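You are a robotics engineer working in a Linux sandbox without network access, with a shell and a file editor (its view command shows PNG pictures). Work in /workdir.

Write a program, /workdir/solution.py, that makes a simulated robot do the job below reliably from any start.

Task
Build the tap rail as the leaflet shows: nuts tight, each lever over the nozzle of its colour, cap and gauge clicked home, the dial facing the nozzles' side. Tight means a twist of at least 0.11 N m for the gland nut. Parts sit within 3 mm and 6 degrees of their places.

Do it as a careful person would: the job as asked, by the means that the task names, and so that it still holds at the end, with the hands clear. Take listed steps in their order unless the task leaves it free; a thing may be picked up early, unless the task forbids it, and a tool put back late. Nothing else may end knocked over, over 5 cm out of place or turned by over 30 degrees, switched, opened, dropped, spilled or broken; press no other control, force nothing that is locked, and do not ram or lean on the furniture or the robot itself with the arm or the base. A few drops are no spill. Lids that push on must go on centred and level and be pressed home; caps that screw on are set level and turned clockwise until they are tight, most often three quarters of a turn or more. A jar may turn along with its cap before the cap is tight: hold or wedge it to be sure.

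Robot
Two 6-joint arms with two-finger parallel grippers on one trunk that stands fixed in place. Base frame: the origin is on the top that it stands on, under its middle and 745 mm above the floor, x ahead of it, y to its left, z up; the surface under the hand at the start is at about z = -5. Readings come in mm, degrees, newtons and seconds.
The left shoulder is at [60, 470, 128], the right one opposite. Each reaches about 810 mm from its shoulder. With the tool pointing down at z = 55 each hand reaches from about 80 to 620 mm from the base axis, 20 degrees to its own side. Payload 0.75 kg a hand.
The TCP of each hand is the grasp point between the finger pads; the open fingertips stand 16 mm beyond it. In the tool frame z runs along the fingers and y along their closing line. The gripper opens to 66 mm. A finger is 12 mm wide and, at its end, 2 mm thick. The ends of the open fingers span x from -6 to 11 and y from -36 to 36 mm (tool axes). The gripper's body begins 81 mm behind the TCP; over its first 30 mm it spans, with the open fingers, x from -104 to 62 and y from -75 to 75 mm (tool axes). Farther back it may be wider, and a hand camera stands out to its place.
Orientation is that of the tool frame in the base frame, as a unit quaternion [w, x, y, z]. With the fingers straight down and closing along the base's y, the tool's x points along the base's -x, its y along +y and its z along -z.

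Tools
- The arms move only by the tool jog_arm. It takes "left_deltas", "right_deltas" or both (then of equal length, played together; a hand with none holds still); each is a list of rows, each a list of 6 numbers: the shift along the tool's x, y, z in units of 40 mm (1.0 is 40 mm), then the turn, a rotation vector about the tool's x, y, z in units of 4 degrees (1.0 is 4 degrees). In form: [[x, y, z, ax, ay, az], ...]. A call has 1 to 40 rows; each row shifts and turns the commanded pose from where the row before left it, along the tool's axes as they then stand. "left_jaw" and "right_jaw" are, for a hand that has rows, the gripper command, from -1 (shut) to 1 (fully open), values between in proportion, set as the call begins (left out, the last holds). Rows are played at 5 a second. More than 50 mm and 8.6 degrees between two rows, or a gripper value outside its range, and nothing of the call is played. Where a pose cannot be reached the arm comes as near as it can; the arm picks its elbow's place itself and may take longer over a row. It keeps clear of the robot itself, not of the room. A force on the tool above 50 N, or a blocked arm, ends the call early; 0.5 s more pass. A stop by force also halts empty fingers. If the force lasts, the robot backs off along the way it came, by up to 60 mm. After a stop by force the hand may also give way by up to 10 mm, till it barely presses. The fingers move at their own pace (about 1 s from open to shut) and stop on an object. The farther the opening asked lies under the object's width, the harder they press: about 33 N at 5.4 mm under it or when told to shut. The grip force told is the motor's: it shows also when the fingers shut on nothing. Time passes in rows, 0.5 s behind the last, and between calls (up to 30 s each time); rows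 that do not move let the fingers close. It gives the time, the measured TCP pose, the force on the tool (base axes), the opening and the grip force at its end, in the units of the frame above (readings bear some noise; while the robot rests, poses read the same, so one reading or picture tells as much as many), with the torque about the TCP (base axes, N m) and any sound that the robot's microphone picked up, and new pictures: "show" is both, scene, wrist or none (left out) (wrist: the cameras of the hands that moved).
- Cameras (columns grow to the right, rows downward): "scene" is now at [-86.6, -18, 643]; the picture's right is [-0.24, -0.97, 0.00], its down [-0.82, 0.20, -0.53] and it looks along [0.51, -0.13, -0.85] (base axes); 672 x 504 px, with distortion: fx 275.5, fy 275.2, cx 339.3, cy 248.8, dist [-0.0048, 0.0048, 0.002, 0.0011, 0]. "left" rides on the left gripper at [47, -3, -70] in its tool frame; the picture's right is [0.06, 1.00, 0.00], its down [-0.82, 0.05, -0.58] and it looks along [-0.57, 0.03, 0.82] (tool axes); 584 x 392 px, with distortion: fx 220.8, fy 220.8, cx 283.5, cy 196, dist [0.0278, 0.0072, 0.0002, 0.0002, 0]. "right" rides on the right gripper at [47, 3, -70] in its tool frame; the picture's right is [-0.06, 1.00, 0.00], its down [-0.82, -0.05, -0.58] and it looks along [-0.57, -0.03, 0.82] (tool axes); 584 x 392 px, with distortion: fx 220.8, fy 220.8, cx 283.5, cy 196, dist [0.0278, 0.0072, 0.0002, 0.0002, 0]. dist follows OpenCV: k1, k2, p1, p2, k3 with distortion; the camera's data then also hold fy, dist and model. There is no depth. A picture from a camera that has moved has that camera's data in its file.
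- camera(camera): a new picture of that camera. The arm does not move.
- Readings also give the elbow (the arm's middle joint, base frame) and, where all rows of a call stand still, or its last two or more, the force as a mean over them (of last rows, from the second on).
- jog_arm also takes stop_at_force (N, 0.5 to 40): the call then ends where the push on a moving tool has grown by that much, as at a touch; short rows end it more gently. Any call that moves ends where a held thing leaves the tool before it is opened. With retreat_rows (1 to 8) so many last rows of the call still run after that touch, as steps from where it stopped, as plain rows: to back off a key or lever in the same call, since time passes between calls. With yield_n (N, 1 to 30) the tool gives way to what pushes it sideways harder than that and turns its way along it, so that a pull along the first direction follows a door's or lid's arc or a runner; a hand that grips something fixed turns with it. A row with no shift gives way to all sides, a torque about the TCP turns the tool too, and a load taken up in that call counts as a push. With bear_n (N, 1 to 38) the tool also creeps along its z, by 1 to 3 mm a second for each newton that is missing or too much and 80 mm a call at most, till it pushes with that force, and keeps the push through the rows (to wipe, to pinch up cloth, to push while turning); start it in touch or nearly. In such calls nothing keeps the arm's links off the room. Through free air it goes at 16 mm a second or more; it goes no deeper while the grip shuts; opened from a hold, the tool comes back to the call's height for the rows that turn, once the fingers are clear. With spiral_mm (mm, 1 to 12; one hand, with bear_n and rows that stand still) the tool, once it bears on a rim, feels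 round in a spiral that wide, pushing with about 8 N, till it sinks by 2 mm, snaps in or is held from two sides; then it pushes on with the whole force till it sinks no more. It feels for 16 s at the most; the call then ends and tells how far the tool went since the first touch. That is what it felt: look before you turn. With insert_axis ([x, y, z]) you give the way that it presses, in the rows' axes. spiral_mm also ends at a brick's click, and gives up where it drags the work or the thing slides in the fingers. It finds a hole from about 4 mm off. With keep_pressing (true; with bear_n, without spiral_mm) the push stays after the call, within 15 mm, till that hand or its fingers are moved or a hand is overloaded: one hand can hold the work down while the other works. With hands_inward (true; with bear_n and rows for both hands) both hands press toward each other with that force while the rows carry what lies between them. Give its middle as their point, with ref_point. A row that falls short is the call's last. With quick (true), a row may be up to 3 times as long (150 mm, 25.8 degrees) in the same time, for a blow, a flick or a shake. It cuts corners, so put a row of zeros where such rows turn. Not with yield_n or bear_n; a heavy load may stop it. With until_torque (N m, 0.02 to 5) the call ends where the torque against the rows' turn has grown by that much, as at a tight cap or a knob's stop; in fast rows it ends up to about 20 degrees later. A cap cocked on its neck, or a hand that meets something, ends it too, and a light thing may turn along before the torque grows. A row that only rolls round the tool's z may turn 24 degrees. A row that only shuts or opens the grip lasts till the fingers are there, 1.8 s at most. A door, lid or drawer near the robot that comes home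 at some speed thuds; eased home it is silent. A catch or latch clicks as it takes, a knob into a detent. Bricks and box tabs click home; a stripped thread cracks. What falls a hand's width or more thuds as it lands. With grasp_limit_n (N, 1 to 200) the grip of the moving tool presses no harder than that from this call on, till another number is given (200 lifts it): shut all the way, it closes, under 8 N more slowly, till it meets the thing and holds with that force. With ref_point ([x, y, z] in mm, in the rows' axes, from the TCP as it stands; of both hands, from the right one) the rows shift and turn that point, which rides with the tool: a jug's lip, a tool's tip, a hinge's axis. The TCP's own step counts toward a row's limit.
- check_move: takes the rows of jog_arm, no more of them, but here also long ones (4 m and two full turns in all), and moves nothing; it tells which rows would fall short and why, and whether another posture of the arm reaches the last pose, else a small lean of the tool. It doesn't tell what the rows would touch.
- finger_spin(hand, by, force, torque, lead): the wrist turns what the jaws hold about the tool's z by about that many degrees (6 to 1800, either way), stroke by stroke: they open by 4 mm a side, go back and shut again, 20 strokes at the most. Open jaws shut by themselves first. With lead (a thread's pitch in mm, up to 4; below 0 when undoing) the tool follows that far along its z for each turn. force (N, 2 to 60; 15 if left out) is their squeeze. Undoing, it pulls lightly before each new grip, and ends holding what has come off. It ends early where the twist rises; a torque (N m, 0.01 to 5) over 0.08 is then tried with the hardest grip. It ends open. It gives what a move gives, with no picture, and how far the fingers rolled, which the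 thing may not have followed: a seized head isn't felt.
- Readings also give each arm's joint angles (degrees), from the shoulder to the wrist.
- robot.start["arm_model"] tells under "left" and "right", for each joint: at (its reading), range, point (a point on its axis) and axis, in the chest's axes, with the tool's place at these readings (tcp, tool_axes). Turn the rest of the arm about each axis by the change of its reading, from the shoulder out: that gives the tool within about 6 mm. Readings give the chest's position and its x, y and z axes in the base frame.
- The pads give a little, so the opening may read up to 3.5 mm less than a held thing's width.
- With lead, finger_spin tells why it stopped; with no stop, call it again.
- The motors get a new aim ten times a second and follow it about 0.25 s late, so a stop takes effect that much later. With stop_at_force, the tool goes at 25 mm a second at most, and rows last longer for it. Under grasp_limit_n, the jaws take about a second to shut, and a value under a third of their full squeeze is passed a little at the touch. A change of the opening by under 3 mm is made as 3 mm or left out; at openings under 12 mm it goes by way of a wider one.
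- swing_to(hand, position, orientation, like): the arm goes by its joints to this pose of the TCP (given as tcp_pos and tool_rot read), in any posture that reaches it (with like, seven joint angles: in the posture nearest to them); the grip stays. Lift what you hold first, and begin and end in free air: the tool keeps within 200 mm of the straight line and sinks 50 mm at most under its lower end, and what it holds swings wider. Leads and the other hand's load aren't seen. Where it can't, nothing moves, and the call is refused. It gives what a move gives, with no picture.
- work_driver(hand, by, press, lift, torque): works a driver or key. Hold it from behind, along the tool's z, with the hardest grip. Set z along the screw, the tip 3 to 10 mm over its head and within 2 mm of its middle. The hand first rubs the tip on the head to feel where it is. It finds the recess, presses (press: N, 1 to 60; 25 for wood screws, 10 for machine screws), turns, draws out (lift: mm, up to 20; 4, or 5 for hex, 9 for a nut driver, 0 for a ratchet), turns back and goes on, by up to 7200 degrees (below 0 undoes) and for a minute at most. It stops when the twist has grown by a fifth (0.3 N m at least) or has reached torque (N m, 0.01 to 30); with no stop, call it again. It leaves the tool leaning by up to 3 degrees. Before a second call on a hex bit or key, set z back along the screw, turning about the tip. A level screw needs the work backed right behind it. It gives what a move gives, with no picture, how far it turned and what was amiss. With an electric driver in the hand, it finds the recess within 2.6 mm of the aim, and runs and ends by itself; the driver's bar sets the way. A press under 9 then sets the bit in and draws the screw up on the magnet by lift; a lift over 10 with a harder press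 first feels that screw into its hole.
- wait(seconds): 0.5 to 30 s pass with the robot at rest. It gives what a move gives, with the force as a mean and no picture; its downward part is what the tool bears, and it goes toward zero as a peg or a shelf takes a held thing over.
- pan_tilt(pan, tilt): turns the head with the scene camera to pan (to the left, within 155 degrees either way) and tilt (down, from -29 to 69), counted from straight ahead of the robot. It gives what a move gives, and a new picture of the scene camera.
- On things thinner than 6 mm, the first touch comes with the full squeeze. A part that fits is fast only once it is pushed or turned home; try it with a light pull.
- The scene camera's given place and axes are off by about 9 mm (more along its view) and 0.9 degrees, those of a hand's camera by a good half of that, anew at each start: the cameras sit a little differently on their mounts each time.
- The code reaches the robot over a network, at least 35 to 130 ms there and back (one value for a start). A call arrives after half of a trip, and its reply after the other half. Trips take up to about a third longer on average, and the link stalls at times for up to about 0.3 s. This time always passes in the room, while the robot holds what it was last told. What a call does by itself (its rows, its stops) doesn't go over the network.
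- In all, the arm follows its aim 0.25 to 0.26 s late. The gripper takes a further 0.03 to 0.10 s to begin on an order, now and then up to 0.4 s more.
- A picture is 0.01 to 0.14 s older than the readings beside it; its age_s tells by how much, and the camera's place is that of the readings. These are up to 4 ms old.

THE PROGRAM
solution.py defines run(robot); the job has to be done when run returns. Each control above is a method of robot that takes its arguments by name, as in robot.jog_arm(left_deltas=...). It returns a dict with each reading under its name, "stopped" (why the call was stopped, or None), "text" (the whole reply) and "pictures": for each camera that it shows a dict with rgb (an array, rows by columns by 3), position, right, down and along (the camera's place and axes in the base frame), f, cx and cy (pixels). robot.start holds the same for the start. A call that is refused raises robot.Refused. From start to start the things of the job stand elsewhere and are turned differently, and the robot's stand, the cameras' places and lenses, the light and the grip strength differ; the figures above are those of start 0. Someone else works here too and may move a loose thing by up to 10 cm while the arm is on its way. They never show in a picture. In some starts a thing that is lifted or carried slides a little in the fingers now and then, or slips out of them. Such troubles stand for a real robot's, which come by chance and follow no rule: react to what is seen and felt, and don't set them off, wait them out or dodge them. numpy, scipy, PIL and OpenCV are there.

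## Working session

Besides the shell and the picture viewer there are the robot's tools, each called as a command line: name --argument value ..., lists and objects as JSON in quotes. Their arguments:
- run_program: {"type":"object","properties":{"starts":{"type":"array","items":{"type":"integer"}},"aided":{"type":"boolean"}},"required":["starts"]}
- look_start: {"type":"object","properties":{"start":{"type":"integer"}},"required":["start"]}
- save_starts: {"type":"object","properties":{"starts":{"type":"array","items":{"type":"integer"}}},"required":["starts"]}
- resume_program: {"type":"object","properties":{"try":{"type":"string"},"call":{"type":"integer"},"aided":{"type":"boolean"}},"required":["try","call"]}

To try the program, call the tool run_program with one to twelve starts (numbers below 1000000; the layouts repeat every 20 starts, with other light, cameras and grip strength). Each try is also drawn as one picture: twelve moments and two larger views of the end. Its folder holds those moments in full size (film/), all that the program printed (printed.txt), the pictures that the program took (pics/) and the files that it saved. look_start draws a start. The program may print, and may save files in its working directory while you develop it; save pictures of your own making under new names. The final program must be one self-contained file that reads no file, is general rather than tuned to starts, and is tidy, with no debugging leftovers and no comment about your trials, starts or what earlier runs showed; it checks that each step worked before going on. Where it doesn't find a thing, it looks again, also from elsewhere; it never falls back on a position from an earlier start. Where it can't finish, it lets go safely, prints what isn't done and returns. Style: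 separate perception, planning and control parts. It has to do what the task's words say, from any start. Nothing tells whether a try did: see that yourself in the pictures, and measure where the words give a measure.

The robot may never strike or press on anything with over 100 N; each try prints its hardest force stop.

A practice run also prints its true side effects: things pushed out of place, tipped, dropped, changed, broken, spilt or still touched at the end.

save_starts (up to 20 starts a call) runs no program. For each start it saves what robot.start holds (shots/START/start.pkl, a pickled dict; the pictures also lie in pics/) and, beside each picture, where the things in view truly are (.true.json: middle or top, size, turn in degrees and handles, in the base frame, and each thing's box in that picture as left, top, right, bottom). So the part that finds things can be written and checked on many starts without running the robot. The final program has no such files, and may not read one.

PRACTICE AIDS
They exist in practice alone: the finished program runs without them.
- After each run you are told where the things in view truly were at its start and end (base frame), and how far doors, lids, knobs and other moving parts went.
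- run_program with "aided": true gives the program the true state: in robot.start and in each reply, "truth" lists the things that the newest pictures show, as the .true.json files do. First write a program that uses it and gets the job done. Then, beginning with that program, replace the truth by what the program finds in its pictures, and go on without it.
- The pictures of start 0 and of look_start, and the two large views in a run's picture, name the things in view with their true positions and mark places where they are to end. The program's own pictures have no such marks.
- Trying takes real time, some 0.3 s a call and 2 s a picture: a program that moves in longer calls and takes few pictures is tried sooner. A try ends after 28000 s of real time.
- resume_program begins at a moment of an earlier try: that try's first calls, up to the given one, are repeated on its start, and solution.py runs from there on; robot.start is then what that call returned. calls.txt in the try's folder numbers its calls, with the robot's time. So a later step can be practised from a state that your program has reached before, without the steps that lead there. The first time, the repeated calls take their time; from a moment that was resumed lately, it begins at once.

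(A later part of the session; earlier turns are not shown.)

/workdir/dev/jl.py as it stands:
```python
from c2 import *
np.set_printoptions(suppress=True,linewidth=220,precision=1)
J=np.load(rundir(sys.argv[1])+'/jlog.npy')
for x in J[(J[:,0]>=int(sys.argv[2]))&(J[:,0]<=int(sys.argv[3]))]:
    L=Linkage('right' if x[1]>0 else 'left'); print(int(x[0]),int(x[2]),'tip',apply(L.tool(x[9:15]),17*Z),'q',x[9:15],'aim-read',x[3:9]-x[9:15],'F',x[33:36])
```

run_program --starts '[121,124,134,123,125,131,132,138]' --aided true

```text
start 121: the program ran to its end; ended at 1839 s after 975 calls; force stops 0; side effects: none; picture: runs/036_start121/film.png
truly, at the start (base frame, mm): tap rail middle [272.0, -47.0, 27.0], turned -19.0 degrees; taper plug middle [352.0, 256.0, 37.0], turned 84.0 degrees; red tap lever middle [466.0, -436.0, 17.0], turned -90.0 degrees; taper plug middle [409.0, 172.0, 37.0], turned -136.0 degrees; yellow tap lever middle [230.0, -251.0, 9.0], turned -88.0 degrees; taper plug middle [366.0, 177.0, 37.0], turned -51.0 degrees; blue tap lever middle [393.0, -270.0, 17.0], turned -59.0 degrees; gland nut middle [272.0, 319.0, 14.0], turned 13.0 degrees; gland nut middle [390.0, 318.0, 17.0], turned 46.0 degrees; gland nut middle [248.0, 117.0, 17.0], turned 10.0 degrees; blanking cap middle [153.0, 225.0, 10.0], turned 27.0 degrees; pressure gauge middle [327.0, -438.0, 21.0], turned 129.0 degrees; tap rail parts board middle [311.0, 215.0, 13.0], turned -87.0 degrees; tap rail leaflet middle [585.0, -80.0, 132.0], turned -86.0 degrees; tap rail parts board middle [363.0, -351.0, 12.0], turned -89.0 degrees
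truly, at the end (base frame, mm): tap rail middle [272.0, -47.0, 27.0], turned -19.0 degrees; taper plug middle [272.0, -47.0, 56.0], turned -19.0 degrees; red tap lever middle [204.0, -43.0, 78.0], turned 161.0 degrees; taper plug middle [210.0, -26.0, 56.0], turned 161.0 degrees; yellow tap lever middle [266.0, -64.0, 78.0], turned 161.0 degrees; taper plug middle [335.0, -68.0, 56.0], turned -20.0 degrees; blue tap lever middle [329.0, -85.0, 78.0], turned -20.0 degrees; gland nut middle [334.0, -69.0, 53.0], turned -51.0 degrees; gland nut middle [210.0, -26.0, 53.0], turned 1.0 degrees; gland nut middle [272.0, -47.0, 53.0], turned 3.0 degrees; blanking cap middle [159.0, -8.0, 43.0], turned -63.0 degrees; pressure gauge middle [385.0, -86.0, 67.0], turned 161.0 degrees; tap rail parts board middle [362.0, -350.0, 12.0], turned -90.0 degrees; tap rail parts board middle [311.0, 215.0, 13.0], turned -87.0 degrees
The tap rail is built.

start 124: the program ran to its end; ended at 2734 s after 872 calls; force stops 16, the hardest at 75 N; side effects: none; picture: runs/036_start124/film.png
truly, at the start (base frame, mm): tap rail middle [286.0, 80.0, 19.0], turned 32.0 degrees; taper plug middle [363.0, 402.0, 29.0], turned -54.0 degrees; red tap lever middle [205.0, -348.0, 1.0], turned -20.0 degrees; taper plug middle [322.0, 313.0, 29.0], turned -120.0 degrees; yellow tap lever middle [189.0, -204.0, 9.0], turned 70.0 degrees; taper plug middle [142.0, 295.0, 2.0], turned 87.0 degrees; blue tap lever middle [307.0, -168.0, 9.0], turned -60.0 degrees; gland nut middle [299.0, 425.0, 6.0], turned -37.0 degrees; gland nut middle [406.0, 231.0, 5.0], turned 23.0 degrees; gland nut middle [237.0, 270.0, 9.0], turned 126.0 degrees; blanking cap middle [227.0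, 417.0, 12.0], turned 135.0 degrees; pressure gauge middle [321.0, -336.0, 13.0], turned -155.0 degrees; tap rail parts board middle [297.0, 318.0, 5.0], turned -97.0 degrees; tap rail parts board middle [236.0, -232.0, 4.0], turned -102.0 degrees; tap rail leaflet middle [534.0, 6.0, 125.0], turned -97.0 degrees
truly, at the end (base frame, mm): tap rail middle [286.0, 80.0, 19.0], turned 32.0 degrees; red tap lever middle [240.0, 30.0, 70.0], turned 32.0 degrees; taper plug middle [230.0, 45.0, 48.0], turned -148.0 degrees; yellow tap lever middle [189.0, -203.0, 9.0], turned 70.0 degrees; taper plug middle [167.0, 379.0, 2.0], turned 31.0 degrees; blue tap lever middle [307.0, -168.0, 9.0], turned -60.0 degrees; gland nut middle [299.0, 425.0, 6.0], turned -37.0 degrees; gland nut middle [406.0, 231.0, 5.0], turned 23.0 degrees; gland nut middle [230.0, 45.0, 45.0], turned 102.0 degrees; blanking cap middle [184.0, 16.0, 35.0], turned 78.0 degrees; pressure gauge middle [388.0, 143.0, 59.0], turned -148.0 degrees; tap rail parts board middle [297.0, 318.0, 5.0], turned -97.0 degrees; tap rail parts board middle [237.0, -232.0, 4.0], turned -102.0 degrees
Not done: plug of the yellow tap; plug of the blue tap; nut of the yellow tap, tight; nut of the blue tap, tight; yellow lever over its nozzle; blue lever over its nozzle; pressure gauge, clicked home

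start 134: the program ran to its end; ended at 1639 s after 834 calls; force stops 1, the hardest at 58 N; side effects: none; picture: runs/036_start134/film.png
truly, at the start (base frame, mm): tap rail middle [219.0, -37.0, 22.0], turned -150.0 degrees; taper plug middle [287.0, 315.0, 33.0], turned 52.0 degrees; red tap lever middle [332.0, -238.0, 12.0], turned -98.0 degrees; taper plug middle [225.0, 251.0, 33.0], turned 24.0 degrees; yellow tap lever middle [251.0, -181.0, 4.0], turned -159.0 degrees; taper plug middle [379.0, 150.0, 5.0], turned 65.0 degrees; blue tap lever middle [397.0, -320.0, 12.0], turned 77.0 degrees; gland nut middle [215.0, 327.0, 12.0], turned -169.0 degrees; gland nut middle [170.0, 220.0, 12.0], turned -118.0 degrees; gland nut middle [277.0, 222.0, 12.0], turned -94.0 degrees; blanking cap middle [163.0, 346.0, 15.0], turned -39.0 degrees; pressure gauge middle [311.0, -365.0, 16.0], turned 75.0 degrees; tap rail leaflet middle [531.0, 48.0, 128.0], turned -82.0 degrees; tap rail parts board middle [247.0, 258.0, 8.0], turned -82.0 degrees; tap rail parts board middle [321.0, -297.0, 8.0], turned -82.0 degrees
truly, at the end (base frame, mm): tap rail middle [219.0, -38.0, 22.0], turned -150.0 degrees; red tap lever middle [267.0, 12.0, 74.0], turned -150.0 degrees; taper plug middle [276.0, -4.0, 52.0], turned 30.0 degrees; yellow tap lever middle [210.0, -22.0, 74.0], turned -150.0 degrees; taper plug middle [219.0, -37.0, 52.0], turned -150.0 degrees; blue tap lever middle [153.0, -55.0, 74.0], turned 31.0 degrees; gland nut middle [219.0, -38.0, 48.0], turned 163.0 degrees; gland nut middle [276.0, -4.0, 48.0], turned -116.0 degrees; gland nut middle [162.0, -71.0, 48.0], turned -122.0 degrees; blanking cap middle [323.0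, 23.0, 38.0], turned -61.0 degrees; pressure gauge middle [115.0, -98.0, 62.0], turned -149.0 degrees; tap rail parts board middle [321.0, -297.0, 8.0], turned -82.0 degrees; tap rail parts board middle [247.0, 257.0, 8.0], turned -82.0 degrees
The tap rail is built.

start 123: the program ran to its end; ended at 2061 s after 902 calls; force stops 0; side effects: none; picture: runs/036_start123/film.png
truly, at the start (base frame, mm): tap rail middle [343.0, 81.0, 26.0], turned -40.0 degrees; taper plug middle [314.0, 512.0, 9.0], turned 6.0 degrees; red tap lever middle [483.0, -246.0, 16.0], turned -157.0 degrees; taper plug middle [359.0, 323.0, 37.0], turned -61.0 degrees; yellow tap lever middle [486.0, -141.0, 13.0], turned -126.0 degrees; taper plug middle [414.0, 368.0, 27.0], turned 164.0 degrees; blue tap lever middle [429.0, -258.0, 16.0], turned 163.0 degrees; gland nut middle [331.0, 387.0, 16.0], turned -33.0 degrees; gland nut middle [228.0, 416.0, 16.0], turned 121.0 degrees; gland nut middle [239.0, 252.0, 16.0], turned -109.0 degrees; blanking cap middle [163.0, 356.0, 10.0], turned 94.0 degrees; pressure gauge middle [236.0, -130.0, 15.0], turned 163.0 degrees; tap rail parts board middle [294.0, 356.0, 12.0], turned -82.0 degrees; tap rail parts board middle [373.0, -199.0, 12.0], turned -82.0 degrees; tap rail leaflet middle [607.0, 69.0, 132.0], turned -80.0 degrees
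truly, at the end (base frame, mm): tap rail middle [343.0, 82.0, 26.0], turned -40.0 degrees; taper plug middle [343.0, 82.0, 56.0], turned 139.0 degrees; red tap lever middle [280.0, 111.0, 78.0], turned -41.0 degrees; yellow tap lever middle [331.0, 68.0, 78.0], turned -41.0 degrees; taper plug middle [393.0, 39.0, 56.0], turned 140.0 degrees; blue tap lever middle [382.0, 25.0, 78.0], turned 140.0 degrees; gland nut middle [393.0, 39.0, 52.0], turned -16.0 degrees; gland nut middle [292.0, 125.0, 52.0], turned 76.0 degrees; gland nut middle [343.0, 82.0, 52.0], turned -124.0 degrees; blanking cap middle [251.0, 160.0, 42.0], turned 123.0 degrees; pressure gauge middle [434.0, 4.0, 66.0], turned 139.0 degrees; tap rail parts board middle [296.0, 357.0, 12.0], turned -82.0 degrees; tap rail parts board middle [373.0, -199.0, 12.0], turned -82.0 degrees
The tap rail is built.

start 125: the program ran to its end; ended at 1400 s after 740 calls; force stops 0; side effects: none; picture: runs/036_start125/film.png
truly, at the start (base frame, mm): tap rail middle [306.0, 104.0, 24.0], turned 13.0 degrees; taper plug middle [450.0, 373.0, 34.0], turned 78.0 degrees; red tap lever middle [372.0, -136.0, 14.0], turned -32.0 degrees; taper plug middle [432.0, 324.0, 34.0], turned 170.0 degrees; yellow tap lever middle [234.0, -207.0, 14.0], turned -44.0 degrees; taper plug middle [465.0, 268.0, 34.0], turned 164.0 degrees; blue tap lever middle [332.0, -306.0, 14.0], turned -139.0 degrees; gland nut middle [514.0, 394.0, 11.0], turned -135.0 degrees; gland nut middle [361.0, 423.0, 14.0], turned 98.0 degrees; gland nut middle [379.0, 232.0, 4.0], turned -141.0 degrees; blanking cap middle [283.0, 392.0, 17.0], turned 102.0 degrees; pressure gauge middle [218.0, -305.0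, 15.0], turned 31.0 degrees; tap rail parts board middle [387.0, 364.0, 10.0], turned -104.0 degrees; tap rail leaflet middle [575.0, 8.0, 129.0], turned -103.0 degrees; tap rail parts board middle [248.0, -198.0, 9.0], turned -102.0 degrees
truly, at the end (base frame, mm): tap rail middle [306.0, 104.0, 24.0], turned 13.0 degrees; taper plug middle [369.0, 119.0, 53.0], turned -166.0 degrees; red tap lever middle [246.0, 71.0, 75.0], turned 14.0 degrees; yellow tap lever middle [310.0, 86.0, 75.0], turned -166.0 degrees; taper plug middle [306.0, 104.0, 53.0], turned -165.0 degrees; blue tap lever middle [374.0, 102.0, 75.0], turned 14.0 degrees; gland nut middle [370.0, 119.0, 50.0], turned 179.0 degrees; gland nut middle [306.0, 104.0, 50.0], turned 53.0 degrees; gland nut middle [241.0, 89.0, 50.0], turned 63.0 degrees; blanking cap middle [189.0, 76.0, 40.0], turned 56.0 degrees; pressure gauge middle [422.0, 132.0, 64.0], turned 12.0 degrees; tap rail parts board middle [387.0, 364.0, 10.0], turned -104.0 degrees; tap rail parts board middle [248.0, -198.0, 9.0], turned -102.0 degrees
The tap rail is built.

start 131: the program ran to its end; ended at 2206 s after 1235 calls; force stops 0; side effects: none; picture: runs/036_start131/film.png
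truly, at the start (base frame, mm): tap rail middle [271.0, -27.0, 27.0], turned 129.0 degrees; taper plug middle [359.0, 335.0, 37.0], turned 12.0 degrees; red tap lever middle [136.0, -205.0, 13.0], turned -166.0 degrees; taper plug middle [391.0, 282.0, 37.0], turned -111.0 degrees; yellow tap lever middle [326.0, -252.0, 17.0], turned -55.0 degrees; taper plug middle [295.0, 341.0, 37.0], turned 161.0 degrees; blue tap lever middle [331.0, -361.0, 17.0], turned -113.0 degrees; gland nut middle [366.0, 154.0, 17.0], turned 127.0 degrees; gland nut middle [309.0, 263.0, 17.0], turned 46.0 degrees; gland nut middle [285.0, 198.0, 17.0], turned -135.0 degrees; blanking cap middle [259.0, 370.0, 20.0], turned -21.0 degrees; pressure gauge middle [259.0, -373.0, 21.0], turned -26.0 degrees; tap rail leaflet middle [536.0, -132.0, 132.0], turned -98.0 degrees; tap rail parts board middle [238.0, -295.0, 12.0], turned -104.0 degrees; tap rail parts board middle [330.0, 262.0, 13.0], turned -101.0 degrees
truly, at the end (base frame, mm): tap rail middle [269.0, -29.0, 27.0], turned 130.0 degrees; taper plug middle [269.0, -28.0, 56.0], turned -51.0 degrees; red tap lever middle [326.0, -68.0, 78.0], turned 130.0 degrees; taper plug middle [226.0, 22.0, 56.0], turned 129.0 degrees; yellow tap lever middle [283.0, -17.0, 78.0], turned 129.0 degrees; taper plug middle [312.0, -79.0, 56.0], turned 130.0 degrees; blue tap lever middle [240.0, 33.0, 78.0], turned 129.0 degrees; gland nut middle [312.0, -79.0, 53.0], turned 138.0 degrees; gland nut middle [226.0, 22.0, 53.0], turned -136.0 degrees; gland nut middle [269.0, -29.0, 53.0], turned -143.0 degrees; blanking cap middle [347.0, -120.0, 43.0], turned -119.0 degrees; pressure gauge middle [191.0, 63.0, 67.0], turned 129.0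 degrees; tap rail parts board middle [237.0, -295.0, 12.0], turned -104.0 degrees; tap rail parts board middle [330.0, 262.0, 13.0], turned -101.0 degrees; tap rail leaflet middle [536.0, -132.0, 132.0], turned -98.0 degrees
The tap rail is built.

start 132: the program ran to its end; ended at 1508 s after 769 calls; force stops 0; side effects: none; picture: runs/036_start132/film.png
truly, at the start (base frame, mm): tap rail middle [291.0, -72.0, 24.0], turned 40.0 degrees; taper plug middle [396.0, 91.0, 35.0], turned 89.0 degrees; red tap lever middle [322.0, -290.0, 14.0], turned -175.0 degrees; taper plug middle [241.0, 226.0, 35.0], turned -96.0 degrees; yellow tap lever middle [253.0, -314.0, 14.0], turned -15.0 degrees; taper plug middle [397.0, 147.0, 35.0], turned 173.0 degrees; blue tap lever middle [394.0, -292.0, 12.0], turned 91.0 degrees; gland nut middle [323.0, 226.0, 14.0], turned -16.0 degrees; gland nut middle [208.0, 166.0, 14.0], turned -48.0 degrees; gland nut middle [274.0, 115.0, 14.0], turned 29.0 degrees; blanking cap middle [156.0, 189.0, 8.0], turned 92.0 degrees; pressure gauge middle [226.0, -390.0, 18.0], turned -46.0 degrees; tap rail parts board middle [291.0, 180.0, 10.0], turned -89.0 degrees; tap rail leaflet middle [553.0, -77.0, 130.0], turned -91.0 degrees; tap rail parts board middle [289.0, -393.0, 10.0], turned -81.0 degrees
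truly, at the end (base frame, mm): tap rail middle [289.0, -70.0, 24.0], turned 40.0 degrees; taper plug middle [238.0, -112.0, 54.0], turned 40.0 degrees; red tap lever middle [250.0, -126.0, 76.0], turned -140.0 degrees; taper plug middle [289.0, -70.0, 54.0], turned -140.0 degrees; yellow tap lever middle [301.0, -84.0, 76.0], turned 40.0 degrees; taper plug middle [340.0, -28.0, 54.0], turned -140.0 degrees; blue tap lever middle [352.0, -41.0, 76.0], turned 41.0 degrees; gland nut middle [289.0, -70.0, 51.0], turned -50.0 degrees; gland nut middle [238.0, -113.0, 51.0], turned -72.0 degrees; gland nut middle [340.0, -28.0, 51.0], turned 24.0 degrees; blanking cap middle [197.0, -147.0, 41.0], turned 80.0 degrees; pressure gauge middle [381.0, 7.0, 65.0], turned 40.0 degrees; tap rail parts board middle [290.0, -393.0, 10.0], turned -81.0 degrees; tap rail parts board middle [292.0, 180.0, 10.0], turned -89.0 degrees
The tap rail is built.

start 138: the program ran to its end; ended at 1214 s after 674 calls; force stops 0; side effects: none; picture: runs/036_start138/film.png
truly, at the start (base frame, mm): tap rail middle [203.0, -6.0, 24.0], turned -131.0 degrees; taper plug middle [292.0, 287.0, 35.0], turned 11.0 degrees; red tap lever middle [169.0, -345.0, 14.0], turned -110.0 degrees; taper plug middle [330.0, 332.0, 35.0], turned 52.0 degrees; yellow tap lever middle [168.0, -189.0, 14.0], turned 115.0 degrees; taper plug middle [368.0, 240.0, 35.0], turned 73.0 degrees; blue tap lever middle [245.0, -204.0, 14.0], turned -157.0 degrees; gland nut middle [189.0, 283.0, 11.0], turned 87.0 degrees; gland nut middle [428.0, 302.0, 12.0], turned 78.0 degrees; gland nut middle [279.0, 175.0, 12.0], turned 87.0 degrees; blanking cap middle [217.0, 330.0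, 18.0], turned 161.0 degrees; pressure gauge middle [293.0, -340.0, 18.0], turned -117.0 degrees; tap rail leaflet middle [525.0, 20.0, 130.0], turned -96.0 degrees; tap rail parts board middle [308.0, 278.0, 10.0], turned -98.0 degrees; tap rail parts board middle [229.0, -276.0, 10.0], turned -98.0 degrees
truly, at the end (base frame, mm): tap rail middle [203.0, -6.0, 24.0], turned -131.0 degrees; taper plug middle [203.0, -6.0, 54.0], turned 49.0 degrees; red tap lever middle [233.0, 55.0, 76.0], turned -130.0 degrees; yellow tap lever middle [189.0, 6.0, 76.0], turned -131.0 degrees; taper plug middle [246.0, 43.0, 54.0], turned 50.0 degrees; blue tap lever middle [145.0, -44.0, 76.0], turned -130.0 degrees; gland nut middle [246.0, 44.0, 50.0], turned 109.0 degrees; gland nut middle [159.0, -56.0, 50.0], turned 24.0 degrees; gland nut middle [203.0, -6.0, 50.0], turned 82.0 degrees; blanking cap middle [282.0, 84.0, 41.0], turned 150.0 degrees; pressure gauge middle [124.0, -96.0, 64.0], turned -132.0 degrees; tap rail parts board middle [229.0, -277.0, 10.0], turned -98.0 degrees; tap rail parts board middle [308.0, 278.0, 10.0], turned -98.0 degrees
The tap rail is built.
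```

```bash
cd /workdir/dev; for d in ../runs/036*; do echo "== $d"; grep "DROP\|END.*lever.*tilt 17" $d/log.txt | cut -c1-90; grep -c SETBACK $d/log.txt; done; grep -B1 SETBACK ../runs/036_start124/log.txt | grep -v "^--" | sed 's/_play < _play2 < _play3 < _play4 < //; s/ < bring < advance < do//' | cut -c1-150 | head -30
```

```text
== ../runs/036_start121
93 DROP taper plug [1.2 -0.8 129.2]
357 DROP gland nut [-37.7 286.5 131.0]
462 DROP red lever [158.9 -75.0 140.4]
617 DROP blanking cap [-114.1 -16.6 113.1]
975 END red tap lever [-65.6 -18.4 78.0] yaw -180.00 tilt 175
975 END yellow tap lever [-0.1 -18.0 78.0] yaw -180.00 tilt 175
18
== ../runs/036_start123
72 DROP taper plug [-66.0 122.0 138.5]
536 DROP blue lever [68.7 -4.0 144.2]
701 DROP pressure gauge [178.2 -52.6 147.2]
902 END blue tap lever [66.5 -18.6 79.0] yaw -180.00 tilt 175
16
== ../runs/036_start124
89 DROP taper plug [215.3 176.4 139.8]
579 DROP pressure gauge [-75.2 -256.0 85.2]
66
== ../runs/036_start125
68 DROP taper plug [132.8 120.9 139.9]
173 DROP gland nut [-64.1 -0.2 123.1]
472 DROP yellow lever [-57.8 -99.9 126.0]
584 DROP pressure gauge [-239.8 -165.2 107.8]
740 END yellow tap lever [-0.2 -18.4 78.0] yaw -179.00 tilt 175
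8
== ../runs/036_start131
208 DROP gland nut [85.0 -134.2 133.6]
1147 DROP pressure gauge [-151.1 137.6 86.8]
12
== ../runs/036_start132
219 DROP gland nut [199.8 181.8 136.0]
410 DROP red lever [-71.0 -65.6 142.7]
635 DROP blanking cap [-75.6 89.7 102.5]
769 END red tap lever [-65.9 -17.8 79.0] yaw -180.00 tilt 175
6
== ../runs/036_start134
67 DROP taper plug [-220.9 -195.3 113.4]
290 DROP gland nut [-166.4 -211.8 134.9]
665 DROP blue lever [55.5 18.2 142.8]
730 DROP blanking cap [-149.6 -266.7 114.7]
834 END blue tap lever [65.7 -18.3 79.0] yaw -179.00 tilt 175
14
== ../runs/036_start138
90 DROP taper plug [-50.9 4.4 169.7]
250 DROP gland nut [-262.1 -89.6 199.9]
586 DROP pressure gauge [238.9 -15.0 126.9]
6
91 plug of the yellow tap: dropped on purpose
91 SETBACK _play4 < follow < travel < look_from < insert < set_in
92 plug of the yellow tap: the taper plug slipped out of the fingers
92 SETBACK lose < check_grip < free_hand < advance < do
199 plug of the yellow tap: a pose is out of the left arm's reach
199 SETBACK follow < travel < look_from < put
204 plug of the yellow tap: stopped in row 4 (left hand): the force on the tool passed its limit at 73 N (the readings are from after the stop); the c
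204 SETBACK follow < slide < put < put_away < free_hand < advance < do
209 plug of the yellow tap: stopped in row 4 (left hand): the force on the tool passed its limit at 72 N (the readings are from after the stop); the c
209 SETBACK follow < slide < put < put_away < free_hand < advance < do
214 plug of the yellow tap: stopped in row 5 (left hand): the force on the tool passed its limit at 61 N (the readings are from after the stop); the c
214 SETBACK follow < slide < put < put_away < free_hand < advance < do
219 plug of the yellow tap: stopped in row 5 (left hand): the force on the tool passed its limit at 75 N (the readings are from after the stop); the c
219 SETBACK follow < slide < put < put_away < free_hand < advance < do
224 plug of the yellow tap: stopped in row 5 (left hand): the force on the tool passed its limit at 74 N (the readings are from after the stop); the c
224 SETBACK follow < slide < put < put_away < free_hand < advance < do
229 plug of the yellow tap: stopped in row 5 (left hand): the force on the tool passed its limit at 60 N (the readings are from after the stop); the c
229 SETBACK follow < slide < put < put_away < free_hand < advance < do
234 plug of the yellow tap: stopped in row 5 (left hand): the force on the tool passed its limit at 75 N (the readings are from after the stop); the c
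234 SETBACK follow < slide < put < put_away < free_hand < advance < do
239 plug of the blue tap: stopped in row 6 (left hand): the force on the tool passed its limit at 69 N (the readings are from after the stop); the com
239 SETBACK follow < slide < put < put_away < free_hand < advance < do
244 plug of the blue tap: stopped in row 5 (left hand): the force on the tool passed its limit at 50 N (the readings are from after the stop); the com
244 SETBACK follow < slide < put < put_away < free_hand < advance < do
249 plug of the blue tap: stopped in row 5 (left hand): the force on the tool passed its limit at 50 N (the readings are from after the stop); the com
249 SETBACK follow < slide < put < put_away < free_hand < advance < do
254 plug of the blue tap: stopped in row 6 (left hand): the force on the tool passed its limit at 64 N (the readings are from after the stop); the com
254 SETBACK follow < slide < put < put_away < free_hand < advance < do
259 plug of the blue tap: stopped in row 6 (left hand): the force on the tool passed its limit at 61 N (the readings are from after the stop); the com
259 SETBACK follow < slide < put < put_away < free_hand < advance < do
```

```bash
cd /workdir/dev; ./S 36 124 89 215 "END\| low \| base \|SETBACK" | cut -c1-175 | head -70
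```

```text
89 DROP taper plug [215.3 176.4 139.8]
91 plug of the yellow tap: dropped on purpose
92 plug of the yellow tap: the taper plug slipped out of the fingers
99 identify [602.5 249.1 -8.9] ((tap 0.42 37) (gla 0.22 -23) (yel 0.39 38) (bla 0.24 -14) (pre -0.03 -200))
99 identify [594.0 225.9 -8.9] ((tap 0.53 70) (gla 0.17 -34) (yel 0.39 38) (bla 0.20 -21) (pre -0.19 -49))
99 identify [625.1 234.6 -8.9] ((tap 0.38 10) (gla 0.28 -2) (yel 0.47 18) (bla 0.26 -2) (pre -0.11 -44))
101 identify [578.0 245.8 -8.9] ((tap 0.44 78) (gla 0.21 -55) (yel 0.47 86) (bla 0.20 -51) (pre -0.02 -323))
102 identify [569.5 222.6 -8.9] ((tap 0.40 50) (gla 0.15 -82) (yel 0.36 38) (bla 0.27 -14) (pre -0.22 -140))
102 identify [616.5 211.4 -8.9] ((tap 0.54 70) (gla 0.23 -20) (yel 0.50 65) (bla 0.31 3) (pre -0.02 -33))
102 identify [591.4 202.1 -8.9] ((tap 0.53 66) (gla 0.25 -20) (yel 0.43 47) (bla 0.38 22) (pre -0.74 -90))
103 identify [586.6 269.0 -8.9] ((gla 0.14 -60) (yel 0.37 20) (pre -0.09 -231))
104 landmark ((0.77 [-0.6 0.9 0.8 0.2 0.5 -0.2]) (0.77 [-0.6 0.9 0.8 0.2 0.5 -0.2]))
105 landmark ((0.91 [0.8 -0.5 -1.2 0.0 -0.2 0.0]) (0.91 [0.8 -0.5 -1.2 0.0 -0.2 0.0]))
108 landmark ((0.79 [-0.4 0.4 -0.5 -0.2 -0.3 -0.0]) (0.79 [-0.4 0.4 -0.5 -0.2 -0.3 -0.0]))
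112 identify [375.3 375.1 -8.9] ((tap -0.15 -20))
114 identify [367.2 310.2 -8.9] ((tap -0.14 -106))
116 identify [359.1 245.4 -8.9] ((tap 0.12 -25))
127 identify [590.0 237.7 -8.9] ((tap 0.35 25) (gla 0.08 -101) (yel 0.43 63) (bla 0.23 -19) (pre -0.04 -268))
129 identify [566.1 240.4 -8.9] ((tap 0.43 63) (gla 0.09 -118) (yel 0.32 8) (bla 0.17 -48) (pre 0.11 -207))
130 identify [613.8 235.1 -8.9] ((tap 0.45 73) (gla 0.09 -102) (yel 0.35 30) (bla 0.23 -23) (pre -0.07 -302))
141 identify [589.3 231.8 -8.9] ((tap 0.43 61) (gla 0.06 -101) (yel 0.42 59) (bla 0.28 -4) (pre -0.24 -141))
141 identify [613.1 229.1 -8.9] ((tap 0.45 53) (gla 0.15 -42) (yel 0.41 45) (bla 0.26 -8) (pre 0.44 0))
142 identify [315.7 431.3 -8.9] ((tap 0.14 -32) (gla 0.67 17) (yel 0.14 -53) (bla -0.21 -18) (pre -0.18 -52)) MEM peak 254 now 228
155 identify [335.2 -367.8 -8.9] ((tap 0.17 -53) (gla 0.06 -93) (yel 0.35 11) (bla 0.13 -34) (pre 0.57 96))
155 found pressure gauge q 0.57 96 [340.1 -367.9 12.0] yaw-152 tilt90 T[-1.3 -1.9 1.6] yaw-155 tilt90
156 identify [438.0 -204.1 -8.9] ((gla -0.15 0) (yel -0.03 -88) (pre -1.30 -69))
157 identify [414.8 -195.5 -8.9] ((gla 0.38 41) (pre -1.09 -309))
170 identify [595.3 231.1 -8.9] ((tap 0.36 23) (gla 0.18 -48) (yel 0.45 73) (bla 0.35 13) (pre 0.05 -180))
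171 identify [571.4 233.8 -8.9] ((tap 0.34 30) (gla 0.13 -96) (yel 0.42 81) (bla 0.23 -27) (pre -0.14 -375))
171 identify [619.1 228.4 -8.9] ((tap 0.47 70) (gla 0.18 -46) (yel 0.44 72) (bla 0.35 12) (pre -0.07 -42))
174 identify [409.6 -80.2 -8.9] ((tap -0.01 -201) (gla 0.19 -85) (yel 0.02 -173) (bla -0.30 -148) (pre -1.21 -216)) MEM peak 267 now 241
175 identify [420.2 -39.2 -8.9] ((tap 0.05 -169) (gla 0.21 -62) (yel 0.08 -75) (bla -0.07 -147) (pre -0.64 -79))
178 identify [597.9 254.9 -8.9] ((tap 0.38 62) (gla 0.15 -97) (yel 0.36 27) (bla 0.19 -43) (pre -0.18 -493))
179 identify [439.5 79.4 -8.9] ((gla 0.33 18) (pre -1.04 -264))
179 identify [586.6 207.9 -8.9] ((tap 0.47 66) (gla 0.16 -52) (yel 0.45 74) (bla 0.35 13) (pre 0.04 -194))
180 identify [426.2 14.5 -8.9] ((tap 0.02 -151) (gla 0.21 -59) (yel 0.10 -100) (bla -0.28 -132) (pre -0.47 -413))
183 identify [422.8 -15.3 -8.9] ((gla 0.27 -23) (pre -0.47 -42))
186 identify [428.8 38.4 -8.9] ((tap -0.08 0) (gla 0.18 -77) (yel 0.09 -87) (bla -0.15 -125) (pre -1.03 -372))
189 identify [406.9 -104.1 -8.9] ((tap 0.05 -171) (gla 0.25 -33) (yel 0.03 -156) (bla 0.01 -131) (pre -1.19 -328))
189 MOVE taper plug [150.1 293.9 -0.6] left hold (0 0 36) tilts 1 1 open 28 to [398.0 -8.7 -0.4] table cost 13.27 cpu 243
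192 locate taper plug q 0.72 127 [1.1 0.3 1.0 -0.0 0.1 0.2] yaw80 tilt86 T[1.6 -0.4 0.9] yaw87 tilt87
193 locate taper plug q 0.81 185 [0.7 0.1 -0.7 -89.3 10.7 5.7] yaw87 tilt86 T[0.8 -0.5 1.6] yaw87 tilt87
196 reached err [0.5 -0.6 -0.2 0.6 0.1 0.1] F [0.5 -1.7 2.9] T 0.05 w 28.00 roll -62
198 in hand taper plug q 0.71 92 [-0.2 0.1 0.4 5.1 -0.2 -0.4] yaw87 tilt86 T[-0.1 0.1 -0.7] yaw86 tilt87
199   ! jog_arm left hand out of reach, approached as far as the arm can: row 25 (row 25: joint 2 at its end (1 is at the shoulder); short by 8.0 mm and 4.0 degrees)
199 plug of the yellow tap: a pose is out of the left arm's reach
203 in hand taper plug q 0.77 122 [0.1 -0.0 0.2 -4.9 0.4 0.6] yaw60 tilt84 T[0.1 -1.6 0.5] yaw60 tilt85
204   ! jog_arm stops so far: 1, the hardest at 73 N | stopped in row 4 (left hand): the force on the tool passed its limit at 73 N (the readings are from after the stop); the
204 plug of the yellow tap: stopped in row 4 (left hand): the force on the tool passed its limit at 73 N (the readings are from after the stop); the commanded pose is now the 
205   ! jog_arm stops so far: 1, the hardest at 73 N
206   ! jog_arm stops so far: 1, the hardest at 73 N
207   ! swing_to stops so far: 1, the hardest at 73 N
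208   ! jog_arm stops so far: 1, the hardest at 73 N
208 in hand taper plug q 0.80 128 [-0.0 -0.0 0.0 0.3 0.1 -0.1] yaw60 tilt84 T[0.4 -1.6 0.6] yaw60 tilt85
209   ! jog_arm stops so far: 2, the hardest at 73 N | stopped in row 4 (left hand): the force on the tool passed its limit at 72 N (the readings are from after the stop); the
209 plug of the yellow tap: stopped in row 4 (left hand): the force on the tool passed its limit at 72 N (the readings are from after the stop); the commanded pose is now the 
210   ! jog_arm stops so far: 2, the hardest at 73 N
211   ! jog_arm stops so far: 2, the hardest at 73 N
212   ! swing_to stops so far: 2, the hardest at 73 N
213   ! jog_arm stops so far: 2, the hardest at 73 N
213 in hand taper plug q 0.76 119 [-0.2 -0.0 0.1 -0.1 -0.2 0.1] yaw60 tilt84 T[-0.0 -1.2 1.2] yaw60 tilt85
214   ! jog_arm stops so far: 3, the hardest at 73 N | stopped in row 5 (left hand): the force on the tool passed its limit at 61 N (the readings are from after the stop); the
214 plug of the yellow tap: stopped in row 5 (left hand): the force on the tool passed its limit at 61 N (the readings are from after the stop); the commanded pose is now the 
215   ! jog_arm stops so far: 3, the hardest at 73 N
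```

View /workdir/runs/036_start124/film.png

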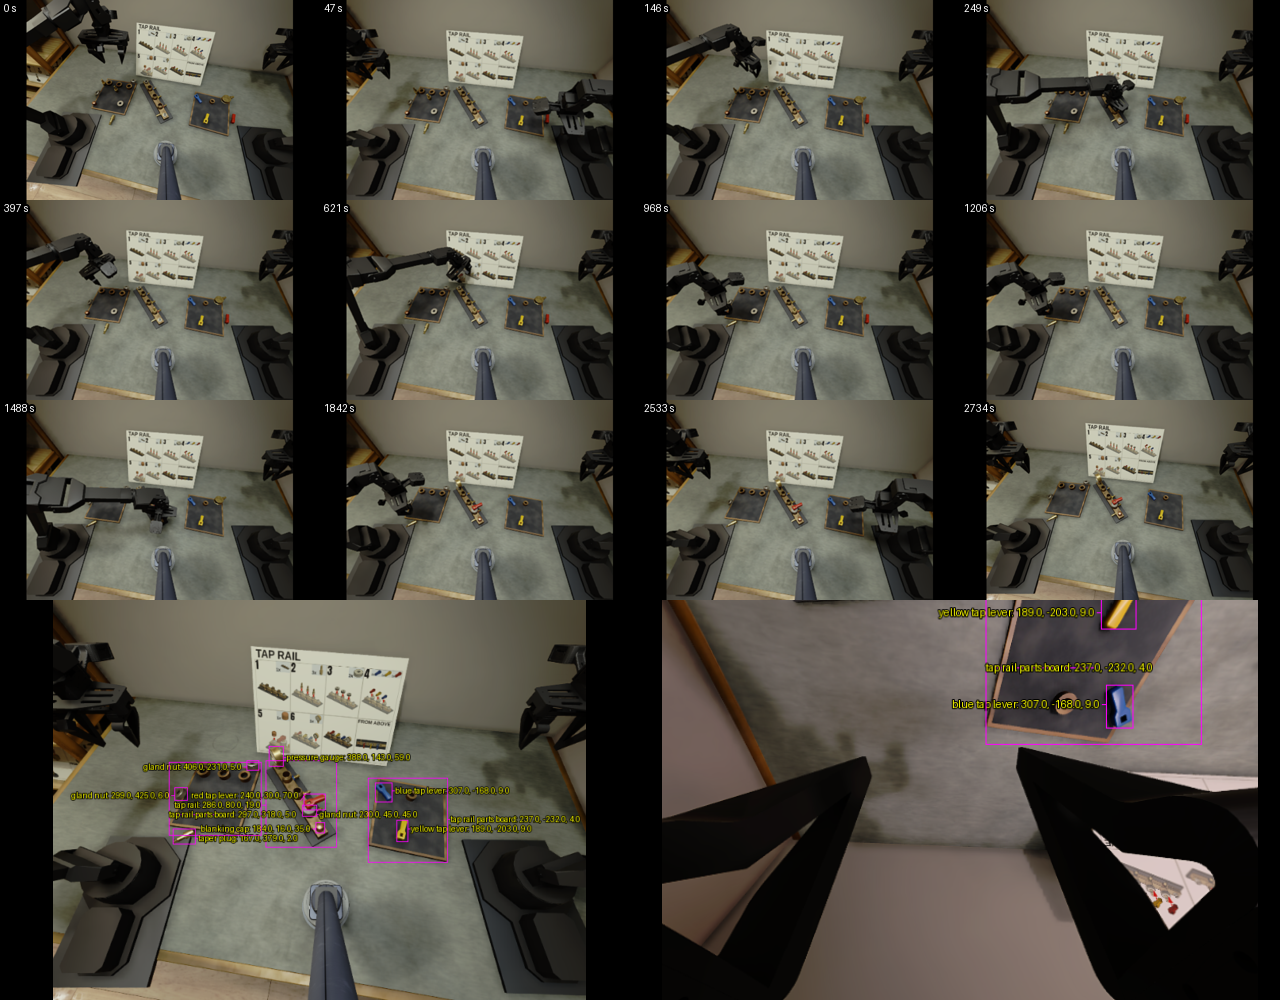

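```bash
cd /workdir/dev; python jl.py 36_124 197 210 | cut -c1-220; cat ../src/30_linkage.py | sed -n 1,103p; sed -n '/def robot_shape/,/^def leaflet_shape/p' ../src/25_models.py | head -70
```

```text
197 4 tip [135.5 293.8  -4.8] q [-67.8 -14.  151.6   1.4  41.4 -59.4] aim-read [ 0.  -0.1  0.2  0.1 -0.4 -0. ] F [ 0.6 -1.8  4.2]
198 7 tip [134.6 295.2  53.7] q [-68.  -24.7 145.9   1.1  57.7 -59.1] aim-read [ 0.2 -0.5 -1.1 -0.1  0.4  0.2] F [ 0.3  0.4 -4.2]
200 3 tip [396.6 113.1  62. ] q [-67.4  70.   38.5  71.9 122.4 -17.2] aim-read [-0.  -0.1  0.2 -0.  -0.1 -0.2] F [-5.  11.9  4.2]
201 5 tip [395.9 112.9 103.9] q [-67.5  64.7  40.1  72.9 123.2 -14.7] aim-read [ 0.  -1.7  0.2  0.7  0.1  0.5] F [  5.1 -13.3  -3.8]
203 20 tip [ 99.9 292.6  59.8] q [-100.6   34.   115.5   21.   112.1  -72.3] aim-read [-0.2 -0.5 -0.4  0.  -0.  -0.1] F [0.4 4.1 2.8]
205 3 tip [ 99.3 291.9  58.7] q [-100.7   34.6  115.1   21.   112.4  -72.7] aim-read [ 0.  0. -0.  0.  0.  0.] F [-1.2 -1.8  2.5]
206 5 tip [ 99.1 290.4  93.4] q [-100.6   28.4  115.6   21.7  116.6  -70.5] aim-read [-0.1 -1.1  0.2  0.3  0.6 -0.1] F [-1.9 -4.3 -5. ]
208 4 tip [ 99.6 292.6  60.7] q [-100.8   33.   115.8   20.9  111.4  -72.4] aim-read [ 0.2 -0.1  0.2 -0.2  0.  -0.3] F [ 0.2 -1.6  1. ]
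210 3 tip [ 98.6 293.3  56.9] q [-100.7   34.3  115.5   20.5  111.6  -72.7] aim-read [0. 0. 0. 0. 0. 0.] F [-1.1 -2.9  2.5]


# ----------------------------------------------------------------------------
# The robot: its joints, and the outline and bulk of its hands.
# ----------------------------------------------------------------------------

DOWN = np.diag([-1.0, 1.0, -1.0])
FULL_OPENING = 66.0
FINGERTIP = 17.5
PAD_X = 3.0
HAND_EYE, HAND_GAZE = np.array([47.0, 0, -70]), unit([-0.57, 0, 0.82])


class Linkage:
    """One arm's waist, shoulder, elbow, forearm roll, wrist pitch and wrist roll."""

    LINKS = [(0, 0, 0), (0, 0, 0), (60, 0, 300), (0, 0, 0), (0, 0, 300), (0, 0, 0)]
    AXES = [Z, Y, Y, Z, Y, Z]
    HAND = 199.7
    LOW = np.array([-150, -70, 32, -120, 14, -168])
    HIGH = np.array([150, 64, 168, 120, 120, 168])

    def __init__(self, side):
        self.sign = 1 if side == "right" else -1
        self.shoulder = np.array([60.0, -470.0 * self.sign, 128.0])

    def frames(self, joints):
        frame, result = pose(self.shoulder), []
        for link, axis, angle in zip(self.LINKS, self.AXES, joints):
            frame = frame @ pose(link, rotation(axis * angle))
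            result.append(frame)
        return result

    def tool(self, joints):
        return self.frames(joints)[-1] @ shift(0, 0, self.HAND)

    def joints(self, tools, stretch=598.5):
        """The joint angles, elbow up, that bring the tool to each pose, or as near as the wrist may stretch."""
        wrist = tools[..., :3, 3] - self.HAND * tools[..., :3, 2] - self.shoulder
        x, y, z = np.moveaxis(wrist, -1, 0)
        upper, lower, crank = math.hypot(60, 300), 300.0, math.atan2(60, 300)
        span = np.minimum(np.linalg.norm(wrist, axis=-1), min(stretch, upper + lower))
        inner = np.arccos(np.clip((upper ** 2 + span ** 2 - lower ** 2) / (2 * upper * span), -1, 1))
        outer = np.arccos(np.clip((span ** 2 - upper ** 2 - lower ** 2) / (2 * upper * lower), -1, 1))
        waist, shoulder, elbow = np.arctan2(y, x), np.arctan2(np.hypot(x, y), z) - inner - crank, outer + crank
        rows = np.moveaxis(tools[..., :3, :3], (-2, -1), (0, 1))
        outward, across = (np.cos(a) * rows[0] + np.sin(a) * rows[1] for a in (waist, waist + np.pi / 2))
        under, along = (np.cos(a) * outward - np.sin(a) * rows[2]
                        for a in (shoulder + elbow, shoulder + elbow - np.pi / 2))
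        hand = np.arctan2(across[2], under[2]), np.arccos(along[2].clip(-1, 1)), np.arctan2(along[1], -along[0])
        return np.degrees(np.stack([waist, shoulder, elbow, *hand], -1))

    def margin(self, joints):
        """How many degrees the joints are inside the range that is used."""
        return np.minimum(joints - self.LOW, self.HIGH - joints).min(-1)

    def jacobian(self, joints):
        """The tool's shift (mm) and turn (degrees) for each degree of each joint."""
        frames = self.frames(joints)
        axes = np.array([frame[:3, :3] @ axis for frame, axis in zip(frames, self.AXES)])
        levers = apply(frames[-1], (0, 0, self.HAND)) - np.array(frames)[:, :3, 3]
        return np.c_[np.radians(np.cross(axes, levers)), axes].T

    def sag(self, joints):
        """The moment of the arm's weight on each joint, as a share of that at full stretch."""
        pitch = np.radians([joints[1], joints[1] + joints[2]])
        frames = self.frames(joints)
        hand = frames[-1][:3, 2]
        forward = hand @ rotation(Z * joints[0])[:, 0]
        elbow = 0.85 * np.sin(pitch[1]) + 0.15 * forward
        return np.array([0, 0.6 * np.sin(pitch[0] + 0.18) + 0.4 * elbow, elbow, 0,
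                         np.cross(hand, -Z) @ frames[4][:3, 1], 0])


def finger_corners(opening, side):
    """Corners of a finger as its camera sees them: outer edge, the tip's two ends, inner edge."""
    corners = np.array([(14.5, 12.6, -12), (8.4, -0.1, 17.5), (-1.9, -0.1, 17.6), (-19.5, 4.2, -38)])
    return (corners + Y * 0.51 * opening) * [1, side, 1]


def finger_outline(opening):
    shape = Shape()
    for side in (1, -1):
        outer, front, back, inner = finger_corners(opening, side)
        shape.line(outer, front, 16, side)
        shape.line(front, back, 5, side)
        shape.line(back, inner, 26, side)
    return shape


def hand_balls(opening):
    """Rows of x, y, z and radius in the tool frame that stand for the fingers and the gripper."""
    balls = []
    for z in (17.5, 13, 8, 2, -5, -13, -22, -32, -44, -56, -70):
        back, front, thick = (np.interp(-z, [-17.5, 12, 48], v) for v in
                              ([-3, -12, -27], [9, 16, 28], [2.5, 12.6, 24]))
        for x in np.linspace(back, front, 3 if z > 0 else 5):
            for y in itertools.product((-1, 1), (0.51 * opening, 0.51 * opening + thick)):
                balls.append((x, y[0] * y[1], z, 0 if z > 0 else 1.5))
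    balls += [(x, y, -93, 14) for x in (-12, 12) for y in range(-66, 67, 22)]
    balls += [(50, 0, -80, 19), (35, 0, -112, 16), (-55, 0, -115, 16), (0, 0, -135, 42), (0, 0, -195, 46)]
    balls += [(x, y, z, 21) for x, z in ((-80, -132), (-106, -124)) for y in (-18, 18)]
    return np.array(balls, float)
def robot_shape():
    """What stands of the robot on the table: the head's pole and the arms' feet."""
    s = Shape()
    s.cone(62, -10, 62, 25)
    s.cone(40, 25, 40, 650)
    for y in (-470, 470):
        s.box((-140, y - 110, -10), (176, y + 110, 4))
        s.cone(104, 0, 104, 22, 0, shift(60, y, 0))
        s.cone(76, 22, 76, 165, 0, shift(60, y, 0))
    return s


def keep_out_shape():
    """The room around its pole and its feet into which the robot lets no hand go."""
    s = robot_shape()
    for y in (-470, 470):
        s.cone(110, 0, 110, 86, 0, shift(60, y, 0))
        s.cone(86, 86, 86, 165, 0, shift(60, y, 0))
    return s


def room_shape():
    """The table under the middle of the work place, and the bounds that the arms stay within."""
    s = Shape()
    s.box((-1000, -1000, -100), (1000, 1000, 0))
    s.box((345, -1000, 0), (1000, 1000, 1000))
    for y in (-1000, 710):
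        s.box((-1000, y, 0), (1000, y + 290, 1000))
    return s


def plug_shape():
    """A plug. Its stem ends in a flat key whose long side runs along y, like the plug's bore."""
    s = Shape()
    s.cone(8.5, 0, 10, 24, 8)
    s.cone(5.95, 24, 5.95, 45, 7)
    for radius, z, count in (8.5, 0, 18), (10, 24, 24), (5.95, 24, 10), (5.95, 45, 14):
        s.ring(radius, z, count)
    s.box((-3.2, -4.4, 45), (3.2, 4.4, 55))
    s.rectangle((-3.2, -4.4), (3.2, 4.4), 55, [7, 9])
    for x, y in itertools.product((-3.2, 3.2), (-4.4, 4.4)):
        s.line((x, y, 45), (x, y, 55), 4)
    return s


def nut_shape():
    s = Shape()
    s.cone(18, 0, 18, 12.2, 4)
    s.cone(18, 12.2, 16.65, 14)
    for radius, z, count in (17.9, 0, 32), (18, 12.2, 32), (16.65, 14, 32), (6.55, 14, 20):
        s.ring(radius, z, count)
    s.ring(14, 0, 28, 1, turn(X, 180))
    return s


def cap_shape():
    s = Shape()
    s.cone(11.1, 0, 11.1, 15.6, 6)
    s.cone(11.1, 15.6, 9.7, 18.8)
    s.cone(9.7, 18.8, 3, 20)
    for radius, z, count in (11.1, 0, 24), (11.1, 15.6, 24), (9.7, 18.8, 20):
        s.ring(radius, z, count)
    s.ring(6.6, 0, 18, 1, turn(X, 180))
    return s


def lever_shape():
    """A lever, with its hole about z and its handle toward -y."""
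    s = Shape()
    s.box((-9.95, -10, 0), (9.95, 9.8, 14))
```

```bash
cd /workdir/dev; for s in 121 123 124; do grep "pressure gauge q\|DROP pr\|MOVE pr\|gauge, cl" ../runs/036_start$s/log.txt | sed 's/\[[^]]*\] yaw/yaw/; s/pressure gauge//' | cut -c1-120 | head -22; echo; done
```

```text
28 found  q 0.73 498 yaw130 tilt92 T[4.0 -1.3 5.4] yaw129 tilt90
667 ===== , clicked home real 1401 cpu 181 sim 1308.0
667 MOVE  [331.3 -430.0 16.8] right hold (0 0 51.50) tilts 47 45 open 64.50 to [420.5 -351.4 5.1] seat cost 11.96 cpu 18
668 locate  q 0.83 236 yaw129 tilt89 T[5.2 2.4 7.4] yaw129 tilt90
669 locate  q 0.77 223 yaw129 tilt89 T[4.9 2.1 7.1] yaw129 tilt90
674 in hand  q 0.79 212 yaw129 tilt89 T[4.6 1.9 7.5] yaw129 tilt90
676 in hand  q 0.81 229 yaw141 tilt2 T[1.7 0.5 4.1] yaw140 tilt0
677 in hand  q 0.77 210 yaw140 tilt0 T[1.7 -0.2 4.1] yaw139 tilt2
689 inspect  q 0.90 264 yaw140 tilt1 T[1.6 -0.7 5.4] yaw139 tilt0
689 MOVE  [419.3 -350.5 53.2] right hold (0 0 51.50) tilts 19 20 open 64.50 to [381.8 -85.7 25.1] seat cost 1.85 cpu 184
690 locate  q 0.60 160 yaw138 tilt1 T[4.5 1.3 5.4] yaw139 tilt0
691 locate  q 0.57 160 yaw139 tilt1 T[4.8 1.2 5.5] yaw139 tilt0
696 in hand  q 0.54 154 yaw139 tilt2 T[5.0 2.4 5.1] yaw139 tilt1
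698 in hand  q 0.48 113 yaw-18 tilt1 T[2.9 -3.2 6.6] yaw-19 tilt2
699 in hand  q 0.48 110 yaw-19 tilt1 T[2.9 -3.2 5.8] yaw-20 tilt2
705 in hand  q 0.50 124 yaw-20 tilt1 T[3.1 -3.1 6.3] yaw-20 tilt2
715 in hand  q 0.49 117 yaw-19 tilt3 T[3.1 -3.2 6.3] yaw-20 tilt3
722 in hand  q 0.51 135 yaw-19 tilt5 T[2.8 -2.3 5.3] yaw-19 tilt3
728 in hand  q 0.50 128 yaw-19 tilt1 T[3.7 -2.1 5.3] yaw-19 tilt7
734 in hand  q 0.48 114 yaw-19 tilt5 T[3.2 -3.3 5.8] yaw-19 tilt7
743 in hand  q 0.51 127 yaw-19 tilt2 T[2.9 -3.3 6.4] yaw-19 tilt4
753 in hand  q 0.54 149 yaw-19 tilt3 T[3.8 -2.4 5.3] yaw-19 tilt4

29 found  q 0.68 396 yaw164 tilt84 T[6.9 -5.4 3.4] yaw163 tilt83
664 ===== , clicked home real 1480 cpu 205 sim 1375.7
664 MOVE  [231.4 -114.5 14.2] right hold (0 0 51.50) tilts 36 50 open 56.50 to [431.2 -191.6 7.1] seat cost 16.39 cpu 20
668 locate  q 0.55 117 yaw166 tilt91 T[3.0 -4.8 -0.3] yaw163 tilt83
669 locate  q 0.52 102 yaw166 tilt90 T[1.9 -3.6 2.1] yaw163 tilt83
674 in hand  q 0.84 255 yaw164 tilt83 T[0.9 -1.6 2.6] yaw163 tilt83
675 in hand  q 0.83 251 yaw86 tilt1 T[0.8 1.2 -0.5] yaw82 tilt1
676 in hand  q 0.83 251 yaw86 tilt0 T[0.6 1.0 -0.0] yaw83 tilt2
688 inspect  q 0.84 244 yaw82 tilt1 T[-0.2 1.7 3.0] yaw84 tilt0
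688 MOVE  [430.9 -190.5 54.6] right hold (0 0 51.50) tilts 21 20 open 64.50 to [434.7 1.8 27.1] seat cost 1.89 cpu 208
690 locate  q 0.63 182 yaw81 tilt1 T[2.1 1.6 2.3] yaw84 tilt0
691 locate  q 0.53 142 yaw83 tilt1 T[1.8 1.9 2.1] yaw84 tilt0
699 in hand  q 0.57 161 yaw83 tilt1 T[1.5 1.2 1.5] yaw84 tilt1
701 DROP  [178.2 -52.6 147.2]
703 , clicked home: dropped on purpose
704 , clicked home: the pressure gauge slipped out of the fingers
735 found  q 0.51 224 yaw-110 tilt91 T[0.3 1.4 4.1] yaw69 tilt94
735 MOVE  [390.8 -38.7 13.2] right hold (0 0 51.50) tilts 9 10 open 56.50 to [408.4 -183.5 18.3] table cost 20.56 cpu 28
736 locate  q 0.45 74 yaw-111 tilt91 T[2.1 -0.1 8.0] yaw69 tilt94
737 locate  q 0.36 30 yaw-112 tilt91 T[2.7 -0.1 7.8] yaw69 tilt94
737 , clicked home: the pressure gauge is no longer where it was
796 found  q 0.52 234 yaw-111 tilt93 T[0.3 0.8 3.2] yaw69 tilt94

24 found  q 0.68 361 yaw-156 tilt90 T[-0.6 -1.3 2.5] yaw-155 tilt90
155 found  q 0.57 96 yaw-152 tilt90 T[-1.3 -1.9 1.6] yaw-155 tilt90
569 ===== , clicked home real 1748 cpu 503 sim 1523.8
569 MOVE  [317.3 -324.7 12.8] right hold (0 0 51.50) tilts 3 0 open 64.50 to [354.8 -114.9 2.3] table cost 18.66 cpu 509
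570 locate  q 0.78 218 yaw-155 tilt93 T[0.4 -1.6 1.8] yaw-155 tilt90
571 locate  q 0.72 200 yaw-155 tilt90 T[0.9 -1.7 2.5] yaw-155 tilt90
576 in hand  q 0.64 195 yaw-155 tilt91 T[0.6 -2.1 -0.3] yaw-155 tilt90
579 DROP  [-75.2 -256.0 85.2]
581 , clicked home: dropped on purpose
582 , clicked home: the pressure gauge slipped out of the fingers
589 found  q 0.50 192 yaw172 tilt89 T[-0.2 -1.2 1.0] yaw-8 tilt90
591 MOVE  [400.7 -215.3 3.5] right hold (0 0 51.50) tilts 6 5 open 64.50 to [154.2 77.5 2.3] table cost 15.22 cpu 541
593 locate  q 0.55 101 yaw172 tilt90 T[-0.2 -1.2 0.9] yaw-8 tilt90
594 locate  q 0.51 91 yaw174 tilt90 T[1.1 -0.9 2.9] yaw-8 tilt90
599 in hand  q 0.49 84 yaw172 tilt93 T[0.5 0.5 3.8] yaw-8 tilt90
600 in hand  q 0.40 47 yaw-120 tilt90 T[-1.3 -0.9 4.6] yaw60 tilt87
607 locate  q 0.55 89 yaw-120 tilt91 T[-0.5 -1.8 -0.5] yaw60 tilt90
607 MOVE  [110.3 102.1 4.9] left hold (0 0 51.50) tilts 46 45 open 64.50 to [387.6 145.3 21.1] seat cost 12.07 cpu 543
610 locate  q 0.49 79 yaw-106 tilt90 T[-4.0 -0.3 3.2] yaw60 tilt90
610 , clicked home: the pressure gauge lies otherwise than it seemed
610 MOVE  [112.8 98.3 1.2] left hold (0 0 51.50) tilts 0 0 open 64.50 to [249.1 172.5 2.3] table cost 15.46 cpu 550
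611 locate  q 0.40 47 yaw-114 tilt90 T[-1.2 -1.7 -0.2] yaw60 tilt90
```

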